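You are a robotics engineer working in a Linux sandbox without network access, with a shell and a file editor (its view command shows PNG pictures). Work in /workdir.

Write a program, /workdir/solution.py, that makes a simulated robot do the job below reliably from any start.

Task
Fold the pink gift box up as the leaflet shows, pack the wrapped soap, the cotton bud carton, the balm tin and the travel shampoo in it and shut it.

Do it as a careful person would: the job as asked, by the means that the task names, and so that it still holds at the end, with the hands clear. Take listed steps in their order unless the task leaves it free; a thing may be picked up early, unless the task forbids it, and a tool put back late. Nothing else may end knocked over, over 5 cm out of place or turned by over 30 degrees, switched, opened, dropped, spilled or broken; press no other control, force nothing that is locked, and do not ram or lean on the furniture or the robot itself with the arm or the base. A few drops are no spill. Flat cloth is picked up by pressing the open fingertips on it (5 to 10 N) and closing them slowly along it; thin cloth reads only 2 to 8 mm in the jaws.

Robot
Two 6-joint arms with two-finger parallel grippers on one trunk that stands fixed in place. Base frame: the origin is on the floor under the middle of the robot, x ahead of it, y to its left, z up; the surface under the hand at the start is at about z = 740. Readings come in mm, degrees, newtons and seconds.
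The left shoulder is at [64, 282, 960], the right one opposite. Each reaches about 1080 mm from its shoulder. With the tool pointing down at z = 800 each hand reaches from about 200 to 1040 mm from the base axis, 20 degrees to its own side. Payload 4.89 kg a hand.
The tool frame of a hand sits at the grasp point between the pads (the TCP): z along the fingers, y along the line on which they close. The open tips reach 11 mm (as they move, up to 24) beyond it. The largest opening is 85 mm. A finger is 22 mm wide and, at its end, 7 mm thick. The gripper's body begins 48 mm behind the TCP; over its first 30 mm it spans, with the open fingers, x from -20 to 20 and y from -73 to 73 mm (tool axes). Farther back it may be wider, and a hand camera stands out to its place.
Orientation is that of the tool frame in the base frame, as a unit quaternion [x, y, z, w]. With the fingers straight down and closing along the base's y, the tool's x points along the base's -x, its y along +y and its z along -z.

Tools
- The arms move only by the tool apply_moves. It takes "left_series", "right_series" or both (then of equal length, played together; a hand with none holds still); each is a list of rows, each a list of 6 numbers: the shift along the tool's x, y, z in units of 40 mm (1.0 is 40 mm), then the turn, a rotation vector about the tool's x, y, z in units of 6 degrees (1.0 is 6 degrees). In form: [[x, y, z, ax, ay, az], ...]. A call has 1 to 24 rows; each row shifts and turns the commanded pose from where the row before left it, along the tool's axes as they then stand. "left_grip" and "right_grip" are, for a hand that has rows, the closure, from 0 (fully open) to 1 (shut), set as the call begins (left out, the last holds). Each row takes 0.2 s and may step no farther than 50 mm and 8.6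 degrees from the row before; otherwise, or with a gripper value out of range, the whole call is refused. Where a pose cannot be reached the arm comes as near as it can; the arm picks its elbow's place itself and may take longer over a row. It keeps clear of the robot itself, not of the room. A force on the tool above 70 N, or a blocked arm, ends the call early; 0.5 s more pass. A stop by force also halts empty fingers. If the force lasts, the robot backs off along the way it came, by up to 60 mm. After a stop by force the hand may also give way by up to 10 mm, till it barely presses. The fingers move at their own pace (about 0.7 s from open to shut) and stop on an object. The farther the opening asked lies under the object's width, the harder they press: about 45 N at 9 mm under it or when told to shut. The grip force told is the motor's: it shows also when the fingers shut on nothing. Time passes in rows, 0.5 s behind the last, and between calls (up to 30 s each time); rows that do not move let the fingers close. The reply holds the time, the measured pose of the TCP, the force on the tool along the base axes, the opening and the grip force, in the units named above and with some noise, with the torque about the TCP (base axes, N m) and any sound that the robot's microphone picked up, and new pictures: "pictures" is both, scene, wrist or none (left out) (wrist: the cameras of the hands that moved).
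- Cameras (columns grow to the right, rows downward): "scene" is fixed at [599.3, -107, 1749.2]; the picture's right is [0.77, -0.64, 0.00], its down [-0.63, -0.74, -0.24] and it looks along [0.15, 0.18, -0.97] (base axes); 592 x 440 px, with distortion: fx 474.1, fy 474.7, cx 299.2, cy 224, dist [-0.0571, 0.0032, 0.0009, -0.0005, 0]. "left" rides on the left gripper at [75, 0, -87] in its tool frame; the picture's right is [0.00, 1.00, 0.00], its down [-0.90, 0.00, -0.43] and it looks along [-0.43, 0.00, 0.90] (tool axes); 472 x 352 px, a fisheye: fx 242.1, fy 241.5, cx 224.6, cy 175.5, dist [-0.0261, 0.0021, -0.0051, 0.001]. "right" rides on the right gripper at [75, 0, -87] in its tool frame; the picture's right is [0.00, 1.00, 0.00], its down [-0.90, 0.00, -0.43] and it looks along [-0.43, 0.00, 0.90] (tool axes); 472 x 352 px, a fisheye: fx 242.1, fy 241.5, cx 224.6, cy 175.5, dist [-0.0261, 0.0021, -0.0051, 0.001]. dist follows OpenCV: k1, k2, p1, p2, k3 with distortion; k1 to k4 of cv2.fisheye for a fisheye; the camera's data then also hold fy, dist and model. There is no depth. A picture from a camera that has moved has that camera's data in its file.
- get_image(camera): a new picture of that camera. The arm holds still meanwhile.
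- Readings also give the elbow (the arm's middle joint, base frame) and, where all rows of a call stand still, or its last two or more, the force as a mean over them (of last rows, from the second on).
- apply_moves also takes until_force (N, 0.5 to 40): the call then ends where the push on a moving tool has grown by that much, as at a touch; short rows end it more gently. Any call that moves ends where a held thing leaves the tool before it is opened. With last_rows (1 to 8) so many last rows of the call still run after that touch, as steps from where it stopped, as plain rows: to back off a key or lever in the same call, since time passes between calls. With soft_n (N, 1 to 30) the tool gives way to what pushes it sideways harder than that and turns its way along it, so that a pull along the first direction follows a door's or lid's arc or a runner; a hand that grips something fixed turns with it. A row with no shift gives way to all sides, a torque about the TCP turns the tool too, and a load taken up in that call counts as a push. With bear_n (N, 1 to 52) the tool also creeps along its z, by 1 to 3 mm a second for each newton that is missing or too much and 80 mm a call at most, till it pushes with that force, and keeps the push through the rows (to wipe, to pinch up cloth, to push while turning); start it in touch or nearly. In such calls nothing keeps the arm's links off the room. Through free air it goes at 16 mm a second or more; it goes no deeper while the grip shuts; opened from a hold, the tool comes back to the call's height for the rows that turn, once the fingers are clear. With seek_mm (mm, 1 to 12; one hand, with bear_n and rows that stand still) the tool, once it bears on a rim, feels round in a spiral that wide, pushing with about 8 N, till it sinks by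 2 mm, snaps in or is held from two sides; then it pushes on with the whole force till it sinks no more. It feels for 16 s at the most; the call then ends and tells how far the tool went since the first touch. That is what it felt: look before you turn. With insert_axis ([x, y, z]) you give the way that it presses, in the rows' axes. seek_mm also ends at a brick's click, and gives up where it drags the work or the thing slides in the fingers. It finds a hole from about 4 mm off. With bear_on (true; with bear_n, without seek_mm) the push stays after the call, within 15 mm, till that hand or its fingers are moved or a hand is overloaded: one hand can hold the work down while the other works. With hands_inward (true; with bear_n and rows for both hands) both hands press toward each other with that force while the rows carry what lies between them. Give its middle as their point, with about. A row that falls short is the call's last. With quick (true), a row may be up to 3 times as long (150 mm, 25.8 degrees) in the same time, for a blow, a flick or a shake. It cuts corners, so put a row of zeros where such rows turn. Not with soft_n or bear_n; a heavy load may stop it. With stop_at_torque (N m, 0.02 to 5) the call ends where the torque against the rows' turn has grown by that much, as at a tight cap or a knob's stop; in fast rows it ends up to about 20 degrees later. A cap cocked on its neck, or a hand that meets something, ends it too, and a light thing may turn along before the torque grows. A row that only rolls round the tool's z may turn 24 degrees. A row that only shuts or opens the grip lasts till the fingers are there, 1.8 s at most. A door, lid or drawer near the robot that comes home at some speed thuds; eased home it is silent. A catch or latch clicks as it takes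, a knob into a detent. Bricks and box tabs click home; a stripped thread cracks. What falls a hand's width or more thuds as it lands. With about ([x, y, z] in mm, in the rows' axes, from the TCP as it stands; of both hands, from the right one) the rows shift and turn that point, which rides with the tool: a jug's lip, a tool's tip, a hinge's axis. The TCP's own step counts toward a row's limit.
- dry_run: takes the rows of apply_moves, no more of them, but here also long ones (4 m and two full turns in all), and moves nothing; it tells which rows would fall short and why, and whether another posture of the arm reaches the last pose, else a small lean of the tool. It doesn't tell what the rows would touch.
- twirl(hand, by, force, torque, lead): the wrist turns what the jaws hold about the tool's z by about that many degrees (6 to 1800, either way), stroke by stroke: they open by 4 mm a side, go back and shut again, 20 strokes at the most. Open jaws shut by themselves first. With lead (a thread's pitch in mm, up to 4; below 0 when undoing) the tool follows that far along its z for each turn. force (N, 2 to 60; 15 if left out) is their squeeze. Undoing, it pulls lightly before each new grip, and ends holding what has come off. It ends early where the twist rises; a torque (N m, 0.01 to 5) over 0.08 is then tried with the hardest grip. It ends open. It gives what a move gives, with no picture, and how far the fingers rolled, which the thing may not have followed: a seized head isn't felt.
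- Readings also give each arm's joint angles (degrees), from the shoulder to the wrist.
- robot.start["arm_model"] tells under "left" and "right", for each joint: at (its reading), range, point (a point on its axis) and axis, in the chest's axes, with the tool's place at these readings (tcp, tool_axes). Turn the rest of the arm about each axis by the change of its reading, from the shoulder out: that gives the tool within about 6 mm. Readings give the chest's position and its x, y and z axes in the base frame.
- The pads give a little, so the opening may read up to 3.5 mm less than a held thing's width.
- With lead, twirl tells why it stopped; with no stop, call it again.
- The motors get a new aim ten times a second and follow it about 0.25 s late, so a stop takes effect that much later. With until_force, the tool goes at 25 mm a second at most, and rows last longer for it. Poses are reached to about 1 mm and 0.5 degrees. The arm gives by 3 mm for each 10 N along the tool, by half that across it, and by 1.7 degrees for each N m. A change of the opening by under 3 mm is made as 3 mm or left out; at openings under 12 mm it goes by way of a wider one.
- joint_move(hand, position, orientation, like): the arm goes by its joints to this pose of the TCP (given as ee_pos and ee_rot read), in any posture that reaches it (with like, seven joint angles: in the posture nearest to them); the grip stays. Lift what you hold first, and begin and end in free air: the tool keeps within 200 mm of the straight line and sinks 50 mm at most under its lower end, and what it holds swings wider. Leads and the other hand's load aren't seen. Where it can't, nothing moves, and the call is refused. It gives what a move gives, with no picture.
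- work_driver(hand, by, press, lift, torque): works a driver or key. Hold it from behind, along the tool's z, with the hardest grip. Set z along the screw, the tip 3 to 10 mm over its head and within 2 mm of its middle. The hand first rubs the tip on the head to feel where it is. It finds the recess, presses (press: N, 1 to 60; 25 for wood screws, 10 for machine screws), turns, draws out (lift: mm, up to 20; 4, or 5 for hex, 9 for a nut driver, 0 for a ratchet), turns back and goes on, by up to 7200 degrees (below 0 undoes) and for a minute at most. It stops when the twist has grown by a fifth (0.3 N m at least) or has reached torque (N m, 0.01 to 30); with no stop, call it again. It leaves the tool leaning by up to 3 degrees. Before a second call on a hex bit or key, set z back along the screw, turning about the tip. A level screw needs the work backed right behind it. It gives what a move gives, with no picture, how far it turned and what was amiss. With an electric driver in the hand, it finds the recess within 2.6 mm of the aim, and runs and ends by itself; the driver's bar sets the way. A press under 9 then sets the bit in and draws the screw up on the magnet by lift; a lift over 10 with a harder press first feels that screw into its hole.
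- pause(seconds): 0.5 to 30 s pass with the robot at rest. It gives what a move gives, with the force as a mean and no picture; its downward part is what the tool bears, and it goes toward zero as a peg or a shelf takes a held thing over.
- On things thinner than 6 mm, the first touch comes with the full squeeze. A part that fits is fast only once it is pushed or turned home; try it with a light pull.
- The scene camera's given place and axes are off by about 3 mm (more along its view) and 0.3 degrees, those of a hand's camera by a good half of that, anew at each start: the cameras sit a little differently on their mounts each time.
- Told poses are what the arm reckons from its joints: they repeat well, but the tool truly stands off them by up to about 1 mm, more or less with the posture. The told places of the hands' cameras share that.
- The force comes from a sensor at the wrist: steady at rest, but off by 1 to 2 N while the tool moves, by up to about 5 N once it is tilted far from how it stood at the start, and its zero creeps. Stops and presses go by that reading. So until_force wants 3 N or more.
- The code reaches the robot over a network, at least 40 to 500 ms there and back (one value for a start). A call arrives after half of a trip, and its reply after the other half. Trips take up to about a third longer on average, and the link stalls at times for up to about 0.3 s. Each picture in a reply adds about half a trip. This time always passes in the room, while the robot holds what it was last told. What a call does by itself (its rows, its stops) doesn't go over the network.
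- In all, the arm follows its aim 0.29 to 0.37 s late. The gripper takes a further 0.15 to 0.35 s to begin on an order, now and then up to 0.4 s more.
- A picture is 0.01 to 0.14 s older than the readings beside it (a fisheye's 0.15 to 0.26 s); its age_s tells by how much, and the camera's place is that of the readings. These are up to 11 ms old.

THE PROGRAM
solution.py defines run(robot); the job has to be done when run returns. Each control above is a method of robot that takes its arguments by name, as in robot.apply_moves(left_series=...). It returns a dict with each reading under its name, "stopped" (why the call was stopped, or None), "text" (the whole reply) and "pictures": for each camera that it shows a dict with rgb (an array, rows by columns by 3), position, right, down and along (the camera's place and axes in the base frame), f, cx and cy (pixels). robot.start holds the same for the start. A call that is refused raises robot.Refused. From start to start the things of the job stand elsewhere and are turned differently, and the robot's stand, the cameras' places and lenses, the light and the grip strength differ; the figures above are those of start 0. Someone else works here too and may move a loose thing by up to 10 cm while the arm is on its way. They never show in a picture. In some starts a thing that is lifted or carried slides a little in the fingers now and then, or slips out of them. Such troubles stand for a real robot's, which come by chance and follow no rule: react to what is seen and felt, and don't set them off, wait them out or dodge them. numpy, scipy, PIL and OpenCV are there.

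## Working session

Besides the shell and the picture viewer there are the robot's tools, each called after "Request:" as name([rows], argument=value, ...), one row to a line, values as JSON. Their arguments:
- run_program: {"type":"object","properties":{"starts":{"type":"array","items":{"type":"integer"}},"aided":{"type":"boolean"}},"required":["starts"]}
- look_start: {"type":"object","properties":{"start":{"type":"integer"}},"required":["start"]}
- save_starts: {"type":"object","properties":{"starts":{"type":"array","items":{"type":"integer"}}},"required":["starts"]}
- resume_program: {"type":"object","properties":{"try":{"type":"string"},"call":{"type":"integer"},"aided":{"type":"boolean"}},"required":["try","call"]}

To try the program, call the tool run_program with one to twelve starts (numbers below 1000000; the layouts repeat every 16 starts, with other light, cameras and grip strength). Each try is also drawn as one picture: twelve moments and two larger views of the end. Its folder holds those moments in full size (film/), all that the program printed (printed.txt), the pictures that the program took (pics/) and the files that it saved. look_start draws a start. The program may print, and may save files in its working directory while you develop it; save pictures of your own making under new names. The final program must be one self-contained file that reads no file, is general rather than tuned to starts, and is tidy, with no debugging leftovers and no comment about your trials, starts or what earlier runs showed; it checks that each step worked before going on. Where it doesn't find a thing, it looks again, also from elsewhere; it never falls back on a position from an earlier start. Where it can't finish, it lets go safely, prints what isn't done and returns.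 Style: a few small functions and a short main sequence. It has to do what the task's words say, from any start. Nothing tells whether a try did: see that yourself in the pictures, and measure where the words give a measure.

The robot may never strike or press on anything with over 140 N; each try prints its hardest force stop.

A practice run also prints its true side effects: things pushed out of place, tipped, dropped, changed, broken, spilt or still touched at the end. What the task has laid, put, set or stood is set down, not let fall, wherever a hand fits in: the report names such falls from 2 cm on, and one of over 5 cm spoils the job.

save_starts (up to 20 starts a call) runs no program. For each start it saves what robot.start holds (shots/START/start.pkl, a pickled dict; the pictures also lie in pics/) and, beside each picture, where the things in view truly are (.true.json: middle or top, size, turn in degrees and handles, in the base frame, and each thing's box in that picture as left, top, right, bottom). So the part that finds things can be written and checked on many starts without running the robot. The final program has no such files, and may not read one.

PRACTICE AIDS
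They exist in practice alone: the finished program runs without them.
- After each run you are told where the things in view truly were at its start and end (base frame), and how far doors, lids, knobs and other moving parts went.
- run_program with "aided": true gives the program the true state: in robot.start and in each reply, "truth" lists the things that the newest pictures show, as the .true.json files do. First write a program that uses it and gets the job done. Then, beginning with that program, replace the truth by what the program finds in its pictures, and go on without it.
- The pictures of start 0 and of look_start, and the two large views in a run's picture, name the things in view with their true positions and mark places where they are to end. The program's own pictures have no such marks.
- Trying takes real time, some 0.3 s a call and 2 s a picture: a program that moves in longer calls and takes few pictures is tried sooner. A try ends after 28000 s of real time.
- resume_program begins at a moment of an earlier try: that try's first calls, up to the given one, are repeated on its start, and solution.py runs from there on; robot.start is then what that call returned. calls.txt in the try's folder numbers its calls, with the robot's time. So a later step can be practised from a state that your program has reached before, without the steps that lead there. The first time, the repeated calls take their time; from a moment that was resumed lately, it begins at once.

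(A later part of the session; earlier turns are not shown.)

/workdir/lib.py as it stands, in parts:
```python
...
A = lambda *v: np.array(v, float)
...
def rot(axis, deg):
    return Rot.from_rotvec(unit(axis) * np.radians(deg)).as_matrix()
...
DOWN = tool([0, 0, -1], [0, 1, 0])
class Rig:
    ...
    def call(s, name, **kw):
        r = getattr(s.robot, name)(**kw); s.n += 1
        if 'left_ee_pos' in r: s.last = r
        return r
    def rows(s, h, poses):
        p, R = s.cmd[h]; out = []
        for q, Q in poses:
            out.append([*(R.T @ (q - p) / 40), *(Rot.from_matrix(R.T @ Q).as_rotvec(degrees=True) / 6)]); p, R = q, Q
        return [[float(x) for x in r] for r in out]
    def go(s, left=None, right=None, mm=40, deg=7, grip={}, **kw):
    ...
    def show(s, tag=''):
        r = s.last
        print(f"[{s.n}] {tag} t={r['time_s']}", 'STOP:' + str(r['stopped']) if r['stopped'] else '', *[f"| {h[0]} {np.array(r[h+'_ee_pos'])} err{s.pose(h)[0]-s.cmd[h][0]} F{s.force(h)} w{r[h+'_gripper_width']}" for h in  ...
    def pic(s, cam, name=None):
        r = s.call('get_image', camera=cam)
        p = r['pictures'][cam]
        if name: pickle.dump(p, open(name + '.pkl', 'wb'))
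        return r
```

Request:
run_program(starts=[0], aided=true)

```text
start 0: the program ran to its end; ended at 39 s after 29 calls; force stops 0; side effects: none; picture: runs/002_start0/film.png
truly, at the start (base frame, mm): pink gift box middle [811.0, 54.0, 741.0], turned 76.0 degrees; wrapped soap middle [739.0, 249.0, 749.0], turned 151.0 degrees; pink gift box inside top [809.0, 54.0, 743.0], turned 76.0 degrees; cotton bud carton middle [756.0, 350.0, 749.0], turned -28.0 degrees; balm tin middle [833.0, -296.0, 749.0], turned -129.0 degrees; travel shampoo middle [882.0, -150.0, 749.0], turned -169.0 degrees; pink gift box right lid wing middle [659.0, 190.0, 741.0], turned to 0.0 degrees (shut 90.0, open 0.0); pink gift box right back ear middle [748.0, 177.0, 741.0], turned to 0.0 degrees (shut 90.0, open 0.0); pink gift box left back ear middle [697.0, -24.0, 741.0], turned to 0.0 degrees (shut 90.0, open 0.0); pink gift box right side middle [837.0, 155.0, 741.0], turned to 0.0 degrees (shut 90.0, open 0.0); pink gift box left side middle [785.0, -47.0, 741.0], turned to 0.0 degrees (shut 90.0, open 0.0); pink gift box lid middle [638.0, 98.0, 741.0], turned to 0.0 degrees (shut 90.0, open 0.0); pink gift box back wall middle [722.0, 77.0, 741.0], turned to -0.0 degrees (shut 90.0, open 0.0); pink gift box left lid wing middle [612.0, 8.0, 741.0], turned to 0.0 degrees (shut 90.0, open 0.0); pink gift box lid flap middle [559.0, 119.0, 741.0], turned to 0.0 degrees (shut 90.0, open 0.0); pink gift box left front ear middle [876.0, -70.0, 741.0], turned to -0.0 degrees (shut 90.0, open 0.0)
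truly, at the end (base frame, mm): pink gift box middle [811.0, 54.0, 741.0], turned 76.0 degrees; wrapped soap middle [739.0, 249.0, 749.0], turned 151.0 degrees; pink gift box inside top [809.0, 54.0, 743.0], turned 76.0 degrees; cotton bud carton middle [756.0, 350.0, 749.0], turned -28.0 degrees; balm tin middle [833.0, -296.0, 749.0], turned -129.0 degrees; travel shampoo middle [882.0, -150.0, 749.0], turned -169.0 degrees; pink gift box left back ear middle [697.0, -24.0, 741.0], turned to 0.0 degrees (shut 90.0, open 0.0); pink gift box back wall middle [722.0, 77.0, 741.0], turned to -0.0 degrees (shut 90.0, open 0.0); pink gift box left lid wing middle [612.0, 8.0, 741.0], turned to 0.0 degrees (shut 90.0, open 0.0); pink gift box left side middle [785.0, -47.0, 741.0], turned to 0.0 degrees (shut 90.0, open 0.0); pink gift box lid middle [638.0, 98.0, 741.0], turned to 0.0 degrees (shut 90.0, open 0.0); pink gift box right back ear middle [748.0, 177.0, 741.0], turned to 0.0 degrees (shut 90.0, open 0.0); pink gift box right side middle [837.0, 155.0, 741.0], turned to 0.0 degrees (shut 90.0, open 0.0); pink gift box right lid wing middle [659.0, 190.0, 741.0], turned to 0.0 degrees (shut 90.0, open 0.0); pink gift box front wall middle [900.0, 31.0, 741.0], turned to -0.0 degrees (shut 90.0, open 0.0); pink gift box left front ear middle [876.0, -70.0, 741.0], turned to -0.0 degrees (shut 90.0, open 0.0)
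truly, parts that move: pink gift box right lid wing turns from 90 (shut) to 0 (open) degrees: 0 at the start, 0 to 0 on the way, 0 at the end; pink gift box right back ear turns from 90 (shut) to 0 (open) degrees: 0 at the start, 0 to 0 on the way, 0 at the end; pink gift box left back ear turns from 90 (shut) to 0 (open) degrees: 0 at the start, 0 to 0 on the way, 0 at the end; pink gift box right side turns from 90 (shut) to 0 (open) degrees: 0 at the start, 0 to 0 on the way, 0 at the end; pink gift box left side turns from 90 (shut) to 0 (open) degrees: 0 at the start, 0 to 0 on the way, 0 at the end; pink gift box lid turns from 90 (shut) to 0 (open) degrees: 0 at the start, 0 to 0 on the way, 0 at the end; pink gift box back wall turns from 90 (shut) to 0 (open) degrees: -0 at the start, -0 to -0 on the way, -0 at the end; pink gift box left lid wing turns from 90 (shut) to 0 (open) degrees: 0 at the start, 0 to 0 on the way, 0 at the end
ght_grasp_force: 0.0
right_joint angles: [2.1, 19.1, 0.0, 91.0, 110.1, 90.0, 2.1]
right_elbow: [199.1, -407.8, 1362.0]
left joints allow a turn about the tool's z of: [180.0, -160.0]
chest position: [0.0, 0.0, 960.1]
chest axes: [[1.0, -0.0002, 0.0], [0.0002, 1.0, 0.0], [0.0, 0.0, 1.0]]
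dict_keys(['stopped', 'text', 'time_s', 'left_ee_pos', 'left_ee_rot', 'left_contact_force', 'left_torque', 'left_gripper_width', 'left_grasp_force', 'left_joint angles', 'left_elbow', 'right_ee_pos', 'right_ee_rot', 'right_contact_force', 'right_torque', 'right_gripper_width', 'right_grasp_force', 'right_joint angles', 'right_elbow', "left joints allow a turn about the tool's z of", 'chest position', 'chest axes', 'truth', 'pictures'])
[2] leaf t=3.8  | l [930.  150.1 960.8] err[0.  0.1 0.8] F[-0.6  0.   0.6] w85.3 | r [ 661.9 -264.1  984.5] err[0.  0.4 0.1] F[-0.5 -0.6  0.3] w85.3
[4] leaf t=5.5  | l [930.5  30.1 960.8] err[0.5 0.1 0.8] F[-0.5  0.2  1. ] w85.3 | r [ 661.8 -264.5  984.5] err[-0.1  0.   0.1] F[-0.5 -0.4 -0.1] w85.3
[6] leaf t=7.2  | l [929.1 -49.5 960.4] err[-0.9 10.5  0.4] F[0.5 0.5 0.7] w85.3 | r [ 661.8 -264.7  984.5] err[-0.1 -0.2  0.1] F[-0.6 -0.7  0.1] w85.3
taken dict_keys(['stopped', 'text', 'taken', 'truth', 'pictures'])
[8] blank t=8.8  | l [914.2 -37.5 953.4] err[ 64.2 -67.5 123.4] F[-0.1  0.3  1.5] w85.3 | r [ 662.  -264.1  984.5] err[0.1 0.4 0.1] F[-0.1 -0.6  0.2] w85.3
[10] blank t=11.5  | l [827.8   2.  869.8] err[ 97.8 -68.   39.8] F[0.6 1.2 0.7] w85.3 | r [ 662.  -264.3  984.4] err[0.1 0.2 0. ] F[-0.7 -0.7 -0.4] w85.3
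[12] blank t=14.2  | l [741.3  32.3 786.1] err[131.3 -67.7 -43.9] F[0.  0.5 0.8] w85.3 | r [ 661.9 -264.3  984.5] err[0.  0.2 0.1] F[-0.8 -0.4 -0.3] w85.3
[16] grip t=21.9  | l [719.4  24.8 866.8] err[ 69.4 -65.2 -33.2] F[-6.5 13.1  6.5] w84.8 | r [652.  -44.7 878.6] err[ 2.  -4.7 -1.4] F[  1.  -11.6  -4.5] w85.6
[19] grip t=25.8  | l [721.1  22.3 864.4] err[ 71.1 -67.7 -35.6] F[-0.2 -0.2  1.9] w0.0 | r [649.8 -40.1 880.1] err[-0.2 -0.1  0.1] F[-5.4  0.9  0.2] w85.3
[22] grip t=31.1  | l [720.9  22.6 864. ] err[ 70.9 -67.4 -36. ] F[ 0.5 -0.6  1.6] w0.0 | r [650.5 -40.3 880. ] err[ 0.5 -0.3  0. ] F[-5.2  0.7  0.9] w85.3
[25] grip t=34.6  | l [720.8  22.4 863.9] err[ 70.8 -67.6 -36.1] F[ 0.6 -0.6  2.4] w42.9 | r [650.5 -40.3 880. ] err[ 0.5 -0.3  0. ] F[-5.   0.5  0.5] w85.3
[28] grip t=38.8  | l [720.8  22.4 863.9] err[ 70.8 -67.6 -36.1] F[ 0.6 -0.5  2.3] w84.8 | r [650.5 -40.3 880. ] err[ 0.5 -0.3  0. ] F[-5.1  0.4  1.1] w85.3
```

```bash
cd /workdir && ls runs/* runs/002_start0/*/ && cut -c1-400 runs/002_start0/calls.txt | head -20; head -30 runs/002_start0/printed.txt
```

```text
runs/002_start0:
blank0.pkl
blank1.pkl
blank2.pkl
calls.txt
film
film.png
grip0.pkl
grip1.pkl
grip2.pkl
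grip3.pkl
grip4.pkl
leaf0.pkl
leaf1.pkl
leaf2.pkl
pics
printed.txt
solution.py

runs/002_start0/film/:
00_0s.png
01_5s.png
02_5s.png
03_12s.png
04_20s.png
05_20s.png
06_26s.png
07_26s.png
08_31s.png
09_37s.png
10_37s.png
11_39s.png

runs/002_start0/pics/:
000_left.json
000_left.png
000_right.json
000_right.png
000_scene.json
000_scene.png
001_left.json
001_left.png
003_left.json
003_left.png
006_left.json
006_left.png
008_left.json
008_left.png
010_left.json
010_left.png
013_left.json
013_left.png
015_left.json
015_left.png
020_right.json
020_right.png
024_right.json
024_right.png
028_right.json
028_right.png
031_right.json
031_right.png
035_right.json
035_right.png
1 1.9 s apply_moves
2 3.8 s apply_moves
3 3.9 s get_image
4 5.5 s apply_moves
5 5.7 s get_image
6 7.2 s apply_moves
7 7.4 s get_image
8 8.8 s apply_moves
9 8.9 s get_image
10 11.5 s apply_moves
11 11.7 s get_image
12 14.2 s apply_moves
13 14.3 s get_image
14 16.2 s apply_moves
15 20.2 s apply_moves
16 21.9 s pause
17 22.0 s get_image
18 24.1 s apply_moves
19 25.8 s pause
20 25.9 s get_image
[1] a t=1.9  | l [750.5 129.2 950. ] err[ 0.5 -0.8  0. ] F[0.2 1.1 0.7] w85.3 | r [ 661.9 -264.3  984.4] err[0.  0.2 0. ] F[-0.6 -0.2  0.2] w85.3
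time_s: 1.9
left_ee_pos: [750.5, 129.2, 950.0]
left_ee_rot: [0.001, 1.0, 0.001, 0.0]
left_contact_force: [0.2, 1.1, 0.7]
left_torque: [-0.16, 0.04, 0.01]
left_gripper_width: 85.3
left_grasp_force: 0.1
left_joint angles: [12.5, 37.6, 0.0, 67.9, 105.4, 90.1, 12.5]
left_elbow: [311.9, 357.2, 1296.9]
right_ee_pos: [661.9, -264.3, 984.4]
right_ee_rot: [0.0, 1.0, 0.0, 0.0]
right_contact_force: [-0.6, -0.2, 0.2]
right_torque: [0.05, -0.1, -0.01]
right_gripper_width: 85.3
right_grasp_force: 0.0
right_joint angles: [2.1, 19.1, 0.0, 91.0, 110.1, 90.0, 2.1]
right_elbow: [199.1, -407.8, 1362.0]
left joints allow a turn about the tool's z of: [180.0, -160.0]
chest position: [0.0, 0.0, 960.1]
chest axes: [[1.0, -0.0002, 0.0], [0.0002, 1.0, 0.0], [0.0, 0.0, 1.0]]
dict_keys(['stopped', 'text', 'time_s', 'left_ee_pos', 'left_ee_rot', 'left_contact_force', 'left_torque', 'left_gripper_width', 'left_grasp_force', 'left_joint angles', 'left_elbow', 'right_ee_pos', 'right_ee_rot', 'right_contact_force', 'right_torque', 'right_gripper_width', 'right_grasp_force', 'right_joint angles', 'right_elbow', "left joints allow a turn about the tool's z of", 'chest position', 'chest axes', 'truth', 'pictures'])
[2] leaf t=3.8  | l [930.  150.1 960.8] err[0.  0.1 0.8] F[-0.6  0.   0.6] w85.3 | r [ 661.9 -264.1  984.5] err[0.  0.4 0.1] F[-0.5 -0.6  0.3] w85.3
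[4] leaf t=5.5  | l [930.5  30.1 960.8] err[0.5 0.1 0.8] F[-0.5  0.2  1. ] w85.3 | r [ 661.8 -264.5  984.5] err[-0.1  0.   0.1] F[-0.5 -0.4 -0.1] w85.3
[6] leaf t=7.2  | l [929.1 -49.5 960.4] err[-0.9 10.5  0.4] F[0.5 0.5 0.7] w85.3 | r [ 661.8 -264.7  984.5] err[-0.1 -0.2  0.1] F[-0.6 -0.7  0.1] w85.3
taken dict_keys(['stopped', 'text', 'taken', 'truth', 'pictures'])
[8] blank t=8.8  | l [914.2 -37.5 953.4] err[ 64.2 -67.5 123.4] F[-0.1  0.3  1.5] w85.3 | r [ 662.  -264.1  984.5] err[0.1 0.4 0.1] F[-0.1 -0.6  0.2] w85.3
[10] blank t=11.5  | l [827.8   2.  869.8] err[ 97.8 -68.   39.8] F[0.6 1.2 0.7] w85.3 | r [ 662.  -264.3  984.4] err[0.1 0.2 0. ] F[-0.7 -0.7 -0.4] w85.3
[12] blank t=14.2  | l [741.3  32.3 786.1] err[131.3 -67.7 -43.9] F[0.  0.5 0.8] w85.3 | r [ 661.9 -264.3  984.5] err[0.  0.2 0.1] F[-0.8 -0.4 -0.3] w85.3
[16] grip t=21.9  | l [719.4  24.8 866.8] err[ 69.4 -65.2 -33.2] F[-6.5 13.1  6.5] w84.8 | r [652.  -44.7 878.6] err[ 2.  -4.7 -1.4] F[  1.  -11.6  -4.5] w85.6
```

View /workdir/runs/002_start0/film.png

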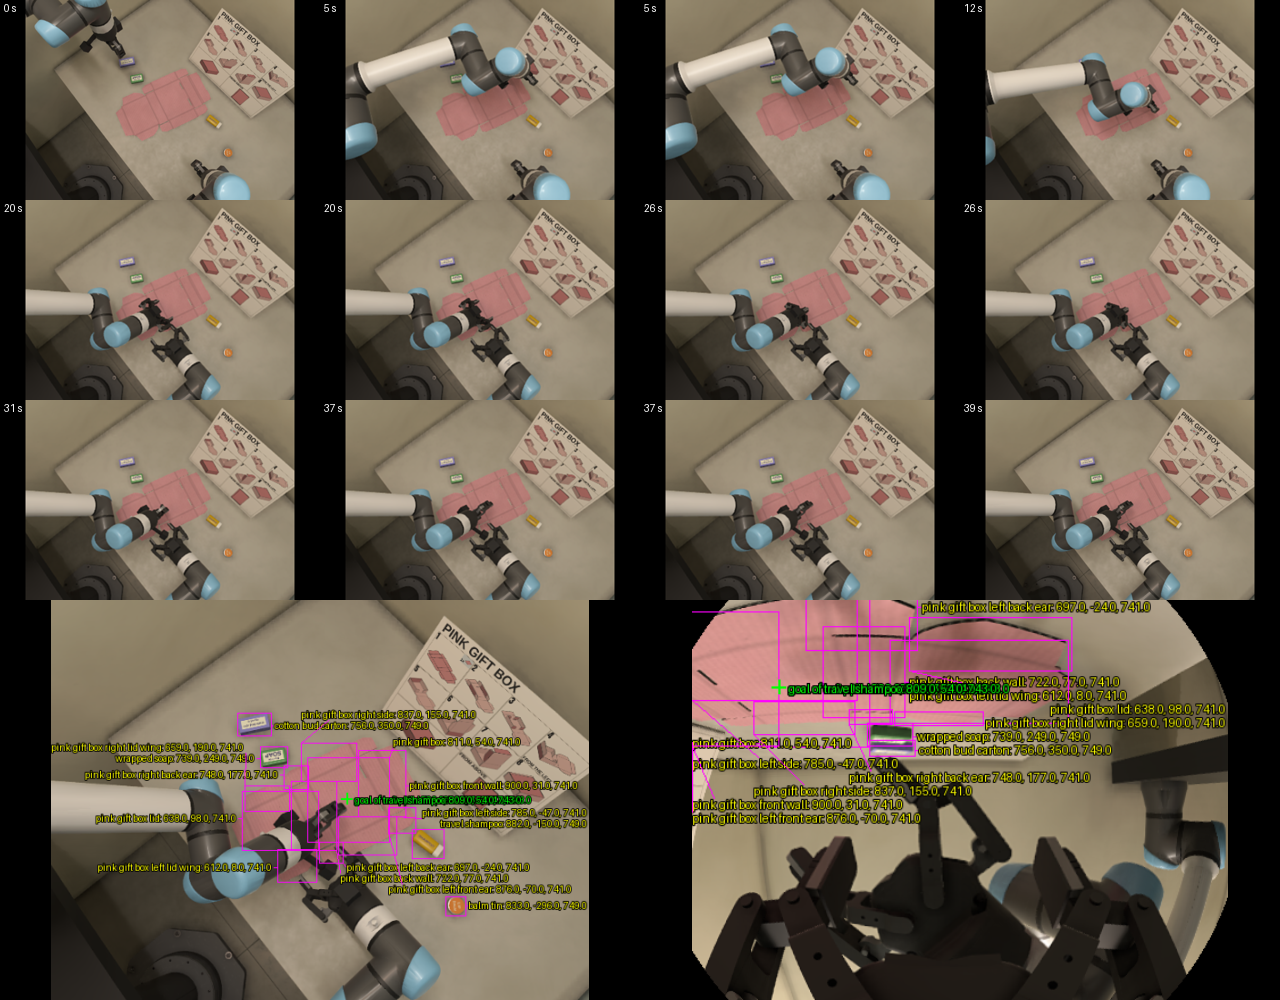

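```bash
cd /workdir && cat > vis.py <<'EOF'
import numpy as np, cv2, json, pickle
def load(png):
    p=json.load(open(png[:-4]+'.json')); p={k:(np.array(v) if isinstance(v,list) else v) for k,v in p.items()}
    p['rgb']=cv2.imread(png)[:,:,::-1].copy(); return p
def project(p,P):
    P=np.asarray(P,float); d=P-p['position']; x,y,z=d@p['right'],d@p['down'],d@p['along']; k=p.get('dist',np.zeros(5))
    if p.get('model')=='fisheye':
        r=np.hypot(x,y)+1e-9; t=np.arctan2(r,z); s=t*(1+k[0]*t**2+k[1]*t**4+k[2]*t**6+k[3]*t**8)/r; u,v=x*s,y*s
    else:
        x,y=x/z,y/z; r2=x*x+y*y; s=1+k[0]*r2+k[1]*r2**2+k[4]*r2**3
        u=x*s+2*k[2]*x*y+k[3]*(r2+2*x*x); v=y*s+k[2]*(r2+2*y*y)+2*k[3]*x*y
    return np.stack([p['cx']+p['f']*u,p['cy']+p.get('fy',p['f'])*v],-1)
def rectify(p,o,ex,ey,xr,yr,res):
    xs=np.arange(xr[0],xr[1],res); ys=np.arange(yr[0],yr[1],res); X,Y=np.meshgrid(xs,ys)
    uv=project(p,np.asarray(o,float)+X[...,None]*ex+Y[...,None]*ey).astype(np.float32)
    return cv2.remap(p['rgb'],uv[...,0],uv[...,1],cv2.INTER_CUBIC)
def save(n,im): cv2.imwrite('/workdir/v/'+n+'.png',np.ascontiguousarray(im[:,:,::-1]))
EOF
python3 -c "
from vis import *
d='runs/002_start0/pics/'
ims=[cv2.resize(load(d+n+'_left.png')['rgb'],None,fx=2,fy=2,interpolation=cv2.INTER_CUBIC) for n in ['001','003','006','008']]
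save('a',np.vstack([np.hstack(ims[:2]),np.hstack(ims[2:])]))
"
```

```text
(no output)
```

View /workdir/v/a.png

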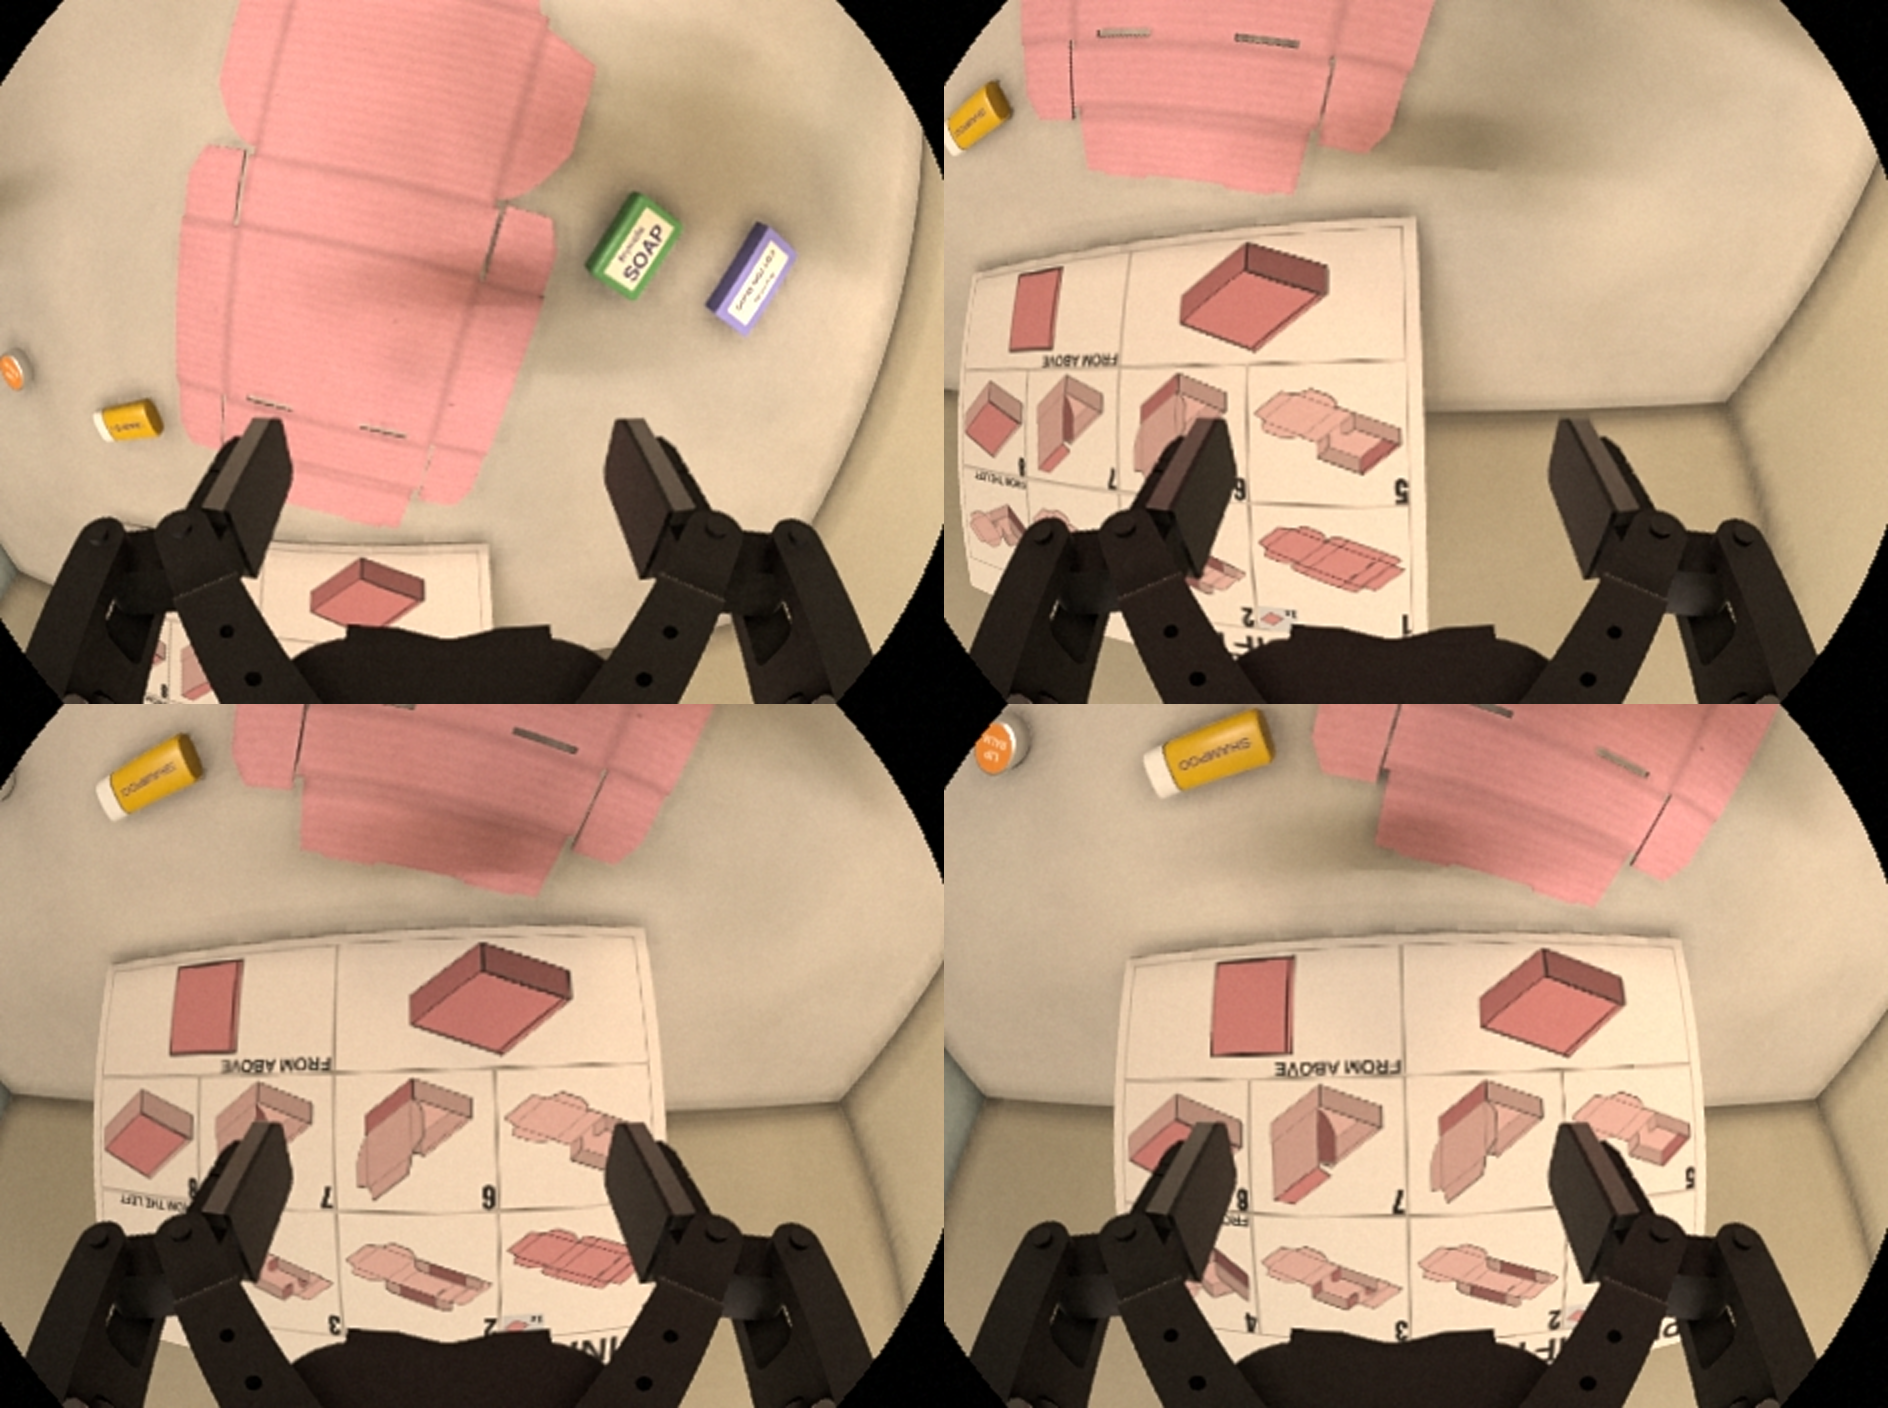

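```bash
cd /workdir && python3 -c "
from vis import *
d='runs/002_start0/pics/'
ims=[cv2.resize(load(d+n+'_left.png')['rgb'][::-1,::-1][20:250,100:440],None,fx=4,fy=4,interpolation=cv2.INTER_CUBIC) for n in ['006','008']]
save('a',np.vstack(ims))
ims=[cv2.resize(load(d+n+'_right.png')['rgb'][::-1,::-1],None,fx=2,fy=2,interpolation=cv2.INTER_CUBIC) for n in ['020','024','028','035']]
im=np.vstack([np.hstack(ims[:2]),np.hstack(ims[2:])])
save('b',(255*(im/255)**.55).astype(np.uint8))
"
```

```text
(no output)
```

View /workdir/v/a.png

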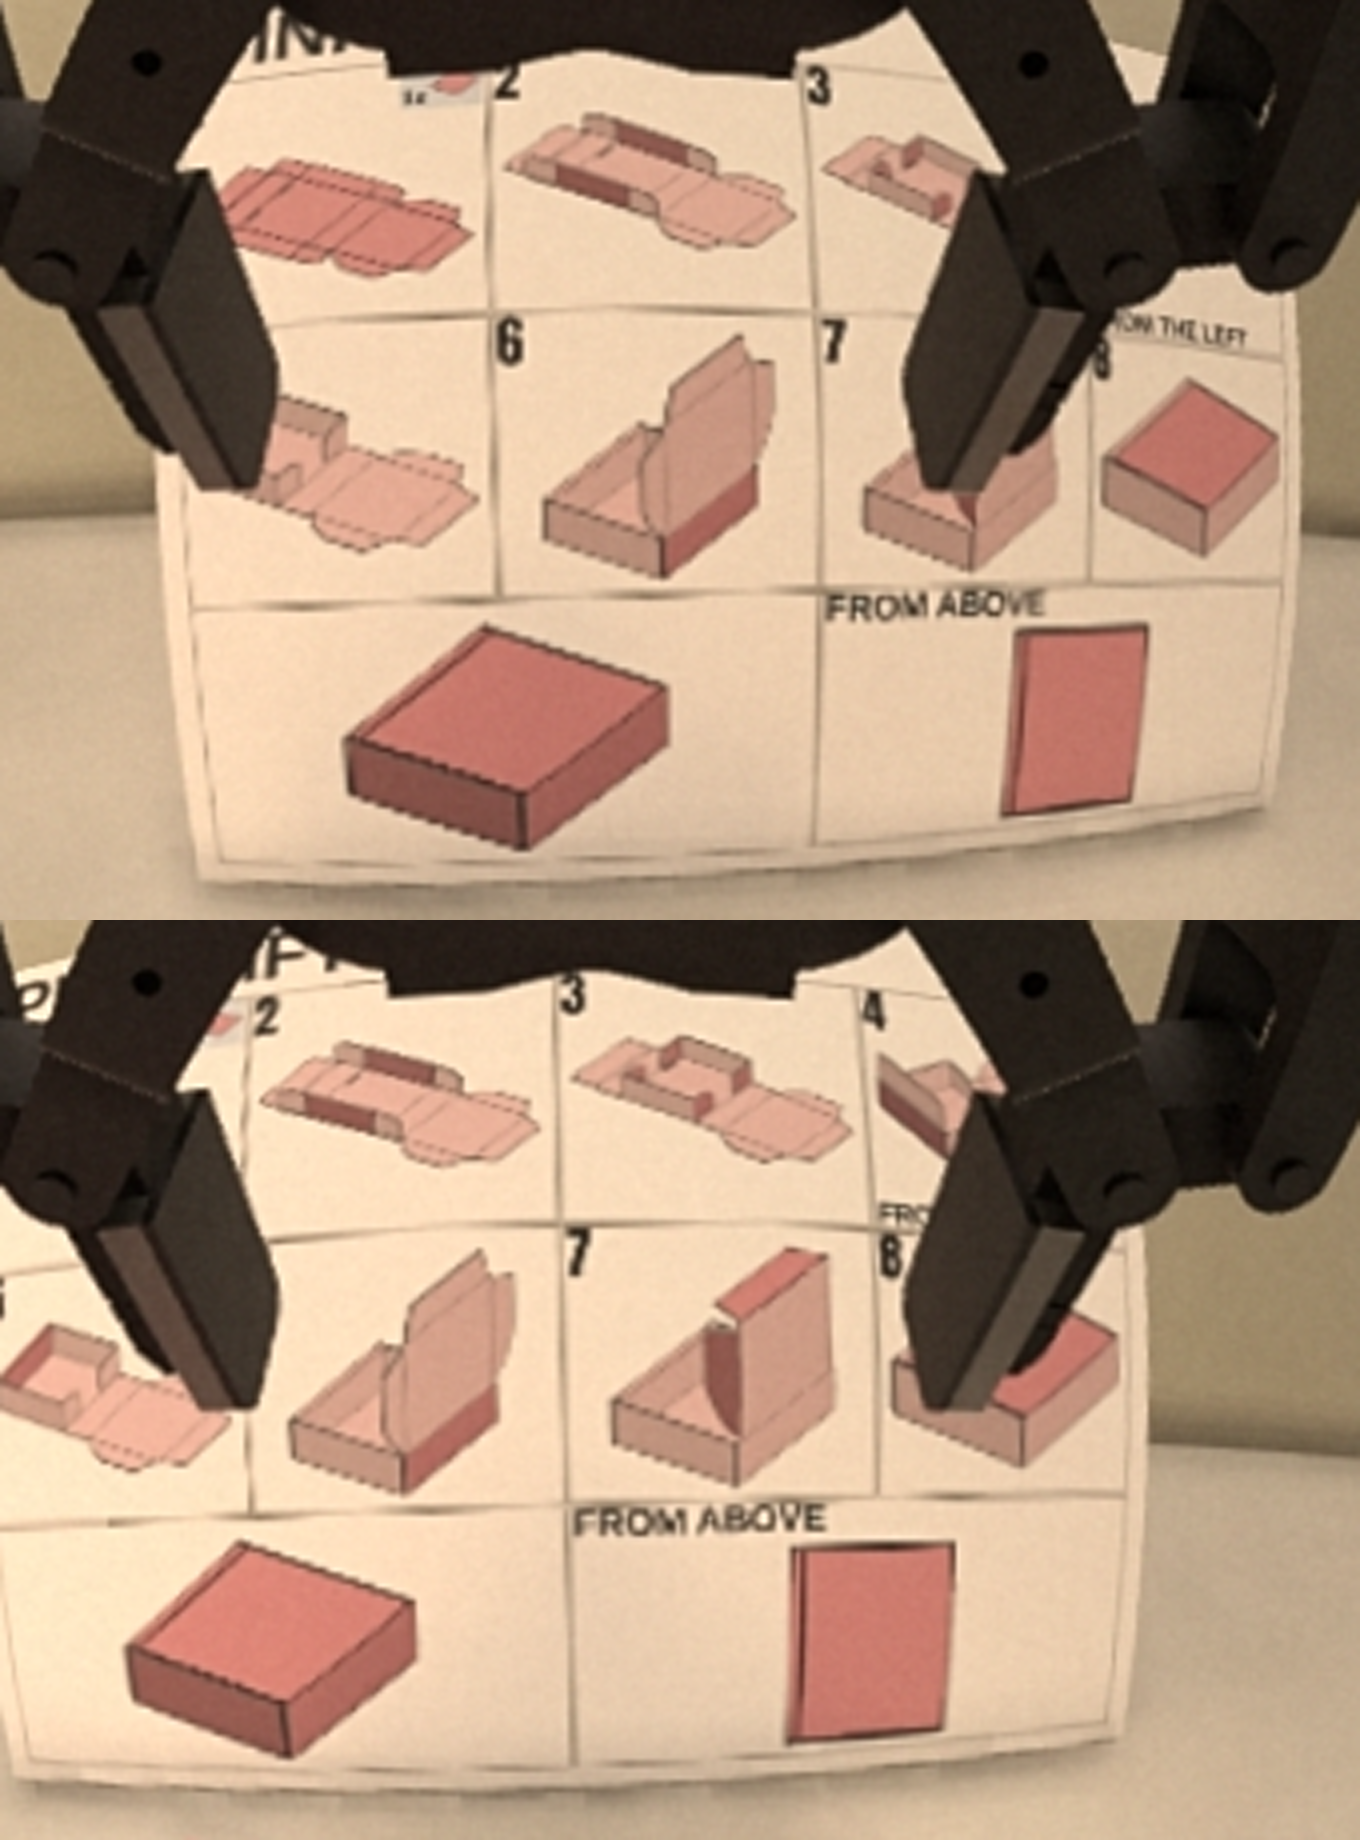

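```bash
cd /workdir && cat > e.py <<'EOF'
def short(r):
    keys=('time_s','left_','right_','chest')
    return [l for l in r['text'].split('\n') if not l.startswith(keys)]
def run(robot):
    g = Rig(robot)
    R = rot([0, 1, 0], 25) @ DOWN
    print(g.call('dry_run', left_series=g.rows('left', [(A(820,30,900), R),(A(700,30,900), R)]))['text'])
    for i, p in enumerate([A(640, 100, 800), A(720, 80, 800), A(800, 60, 800), A(880, 40, 800), A(900, 120, 800), A(860, -30, 800), A(680,180,800),A(640,20,800), A(560,120,800)]):
        r=g.go(left=[(p, DOWN)]); g.show('blank'); print(short(r)); g.pic('left', f'blank{i}')
    g.go(left=(A(600, 250, 950), DOWN))
    for i, (R, gr) in enumerate([(DOWN, 0), (DOWN, .5), (DOWN, 1), (rot([0, 0, 1], 90) @ DOWN, 1), (rot([0, 0, 1], 90) @ DOWN, 0.5), (rot([0, 0, 1], 90) @ DOWN, 0)]):
        r=g.go(left=(A(620, 100, 880), R), right=(A(620, 10, 900), rot([1, 0, 0], 64) @ rot([0, 0, 1], -90) @ DOWN), grip={'left': gr,'right':0}); print(short(r)); g.call('pause', seconds=1); g.show('grip'); g.pic('right', f'grip{i}')
    g.go(right=(A(620,-250,950),DOWN), left=(A(620,250,950),DOWN), grip={'left':1})
    g.go(left=(A(600,300,780),DOWN)); g.show()
    for gr in (1,.8,.5,.25,0):
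        g.go(left=(A(600,300,770),DOWN),grip={'left':gr}); g.call('pause',seconds=.6)
        r=g.go(left=(A(600,300,735),DOWN),mm=2,until_force=4); g.show('touch %s'%gr); print(short(r))
        for k in range(3):
            p,R=g.cmd['left']; r=g.go(left=(p-A(0,0,1),R)); g.show('more')
        r=g.go(left=[g.cmd['left']]*3); g.show('still')
        g.go(left=(A(600,300,770),DOWN)); g.show('up')
EOF
cat lib.py e.py > solution.py
```

```text
(no output)
```

Request:
run_program(starts=[0])

```text
start 0: the program ran to its end; ended at 103 s after 80 calls; force stops 0; side effects: none; picture: runs/003_start0/film.png
truly, at the start (base frame, mm): pink gift box middle [811.0, 54.0, 741.0], turned 76.0 degrees; wrapped soap middle [739.0, 249.0, 749.0], turned 151.0 degrees; pink gift box inside top [809.0, 54.0, 743.0], turned 76.0 degrees; cotton bud carton middle [756.0, 350.0, 749.0], turned -28.0 degrees; balm tin middle [833.0, -296.0, 749.0], turned -129.0 degrees; travel shampoo middle [882.0, -150.0, 749.0], turned -169.0 degrees; pink gift box right lid wing middle [659.0, 190.0, 741.0], turned to 0.0 degrees (shut 90.0, open 0.0); pink gift box right back ear middle [748.0, 177.0, 741.0], turned to 0.0 degrees (shut 90.0, open 0.0); pink gift box left back ear middle [697.0, -24.0, 741.0], turned to 0.0 degrees (shut 90.0, open 0.0); pink gift box right side middle [837.0, 155.0, 741.0], turned to 0.0 degrees (shut 90.0, open 0.0); pink gift box left side middle [785.0, -47.0, 741.0], turned to 0.0 degrees (shut 90.0, open 0.0); pink gift box lid middle [638.0, 98.0, 741.0], turned to 0.0 degrees (shut 90.0, open 0.0); pink gift box back wall middle [722.0, 77.0, 741.0], turned to -0.0 degrees (shut 90.0, open 0.0); pink gift box left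 lid wing middle [612.0, 8.0, 741.0], turned to 0.0 degrees (shut 90.0, open 0.0); pink gift box lid flap middle [559.0, 119.0, 741.0], turned to 0.0 degrees (shut 90.0, open 0.0); pink gift box left front ear middle [876.0, -70.0, 741.0], turned to -0.0 degrees (shut 90.0, open 0.0)
truly, at the end (base frame, mm): pink gift box middle [811.0, 54.0, 741.0], turned 76.0 degrees; wrapped soap middle [739.0, 249.0, 749.0], turned 151.0 degrees; pink gift box inside top [809.0, 54.0, 743.0], turned 76.0 degrees; cotton bud carton middle [756.0, 350.0, 749.0], turned -28.0 degrees; balm tin middle [833.0, -296.0, 749.0], turned -129.0 degrees; travel shampoo middle [882.0, -150.0, 749.0], turned -169.0 degrees; pink gift box right lid wing middle [659.0, 190.0, 741.0], turned to 0.0 degrees (shut 90.0, open 0.0); pink gift box lid flap middle [559.0, 119.0, 741.0], turned to 0.0 degrees (shut 90.0, open 0.0); pink gift box right back ear middle [748.0, 177.0, 741.0], turned to 0.0 degrees (shut 90.0, open 0.0); pink gift box lid middle [638.0, 98.0, 741.0], turned to 0.0 degrees (shut 90.0, open 0.0); pink gift box back wall middle [722.0, 77.0, 741.0], turned to -0.0 degrees (shut 90.0, open 0.0); pink gift box right side middle [837.0, 155.0, 741.0], turned to 0.0 degrees (shut 90.0, open 0.0); pink gift box left lid wing middle [612.0, 8.0, 741.0], turned to 0.0 degrees (shut 90.0, open 0.0); pink gift box left back ear middle [697.0, -24.0, 741.0], turned to 0.0 degrees (shut 90.0, open 0.0); pink gift box left side middle [785.0, -47.0, 741.0], turned to 0.0 degrees (shut 90.0, open 0.0); pink gift box right front ear middle [928.0, 131.0, 741.0], turned to -0.0 degrees (shut 90.0, open 0.0)
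truly, parts that move: pink gift box right lid wing turns from 90 (shut) to 0 (open) degrees: 0 at the start, 0 to 0 on the way, 0 at the end; pink gift box right back ear turns from 90 (shut) to 0 (open) degrees: 0 at the start, 0 to 0 on the way, 0 at the end; pink gift box left back ear turns from 90 (shut) to 0 (open) degrees: 0 at the start, 0 to 0 on the way, 0 at the end; pink gift box right side turns from 90 (shut) to 0 (open) degrees: 0 at the start, 0 to 0 on the way, 0 at the end; pink gift box left side turns from 90 (shut) to 0 (open) degrees: 0 at the start, 0 to 0 on the way, 0 at the end; pink gift box lid turns from 90 (shut) to 0 (open) degrees: 0 at the start, 0 to 0 on the way, 0 at the end; pink gift box back wall turns from 90 (shut) to 0 (open) degrees: -0 at the start, -0 to -0 on the way, -0 at the end; pink gift box left lid wing turns from 90 (shut) to 0 (open) degrees: 0 at the start, 0 to 0 on the way, 0 at the end
far along as the tool got | l [599.5 299.9 758.2] err[0. 0. 0.] F[ 0.6 -0.3  0.8] w64.0 | r [ 619.9 -249.7  950.6] err[-0.1  0.3  0.6] F[-0.7  0.2  0.8] w85.3
["left joints allow a turn about the tool's z of: [170.0, -170.0]", "stopped in row 8 (left hand): the force on the tool changed by as much as was asked; the commanded pose now lies on the row's line, as far along as the tool got"]
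[68] more t=87.1  | l [599.5 299.8 758.1] err[ 0.  -0.1  0.9] F[ 0.  -0.4  2.9] w64.0 | r [ 619.8 -249.7  950.6] err[-0.2  0.3  0.6] F[-0.6  0.1  0.7] w85.3
[69] more t=88.1  | l [599.5 299.8 757.9] err[ 0.  -0.1  1.7] F[-0.2 -0.1  5. ] w64.5 | r [ 619.7 -249.8  950.6] err[-0.3  0.2  0.6] F[-0.6  0.2  0.5] w85.3
[70] more t=89.0  | l [599.6 299.8 757.8] err[ 0.1 -0.1  2.6] F[-1.   0.4  7.7] w64.5 | r [ 619.7 -249.8  950.7] err[-0.3  0.2  0.7] F[-0.6  0.2  0.8] w85.3
[71] still t=90.5  | l [599.6 299.9 757.8] err[0.1 0.  2.6] F[-0.8  0.5  7.8] w64.5 | r [ 619.7 -249.8  950.7] err[-0.3  0.2  0.7] F[-0.6  0.3  0.5] w85.3
[72] up t=91.5  | l [600.7 299.8 769.4] err[ 0.7 -0.2 -0.6] F[ 0.3  0.5 -0.1] w64.0 | r [ 619.9 -249.7  950.6] err[-0.1  0.3  0.6] F[-1.1  0.4  1.2] w85.3
[75] touch 0 t=97.5 STOP:stopped in row 12 (left hand): the force on the tool changed by as much as was asked; the commanded pose now lies on the row's line, as far along as the tool got | l [600.6 299.5 750.9] err[0. 0. 0.] F[-0.1  0.5  1.4] w84.8 | r [ 619.9 -249.7  950.6] err[-0.1  0.3  0.6] F[-1.1  0.3  1.2] w85.3
["left joints allow a turn about the tool's z of: [170.0, -170.0]", "stopped in row 12 (left hand): the force on the tool changed by as much as was asked; the commanded pose now lies on the row's line, as far along as the tool got"]
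[76] more t=98.5  | l [600.6 299.5 750.8] err[0.  0.  0.9] F[-0.4  0.6  3.4] w85.3 | r [ 619.8 -249.8  950.6] err[-0.2  0.2  0.6] F[-0.9  0.3  1.2] w85.3
[77] more t=99.5  | l [600.6 299.5 750.7] err[0.  0.  1.8] F[-1.2  0.9  5.9] w85.3 | r [ 619.7 -249.8  950.7] err[-0.3  0.2  0.7] F[-1.   0.2  1.2] w85.3
[78] more t=100.5  | l [600.6 299.5 750.6] err[0.  0.  2.7] F[-2.   0.8  8.3] w85.6 | r [ 619.7 -249.8  950.7] err[-0.3  0.2  0.7] F[-0.8  0.   1.2] w85.3
[79] still t=101.8  | l [600.6 299.5 750.6] err[0.  0.  2.7] F[-2.3  0.8  8.4] w85.6 | r [ 619.7 -249.8  950.7] err[-0.3  0.2  0.7] F[-0.7  0.2  0.8] w85.3
[80] up t=102.9  | l [599.5 300.4 769.9] err[-0.5  0.4 -0.1] F[-0.4  1.1 -0.7] w84.8 | r [ 619.9 -249.7  950.6] err[-0.1  0.3  0.6] F[-0.7  0.   0.9] w85.3
```

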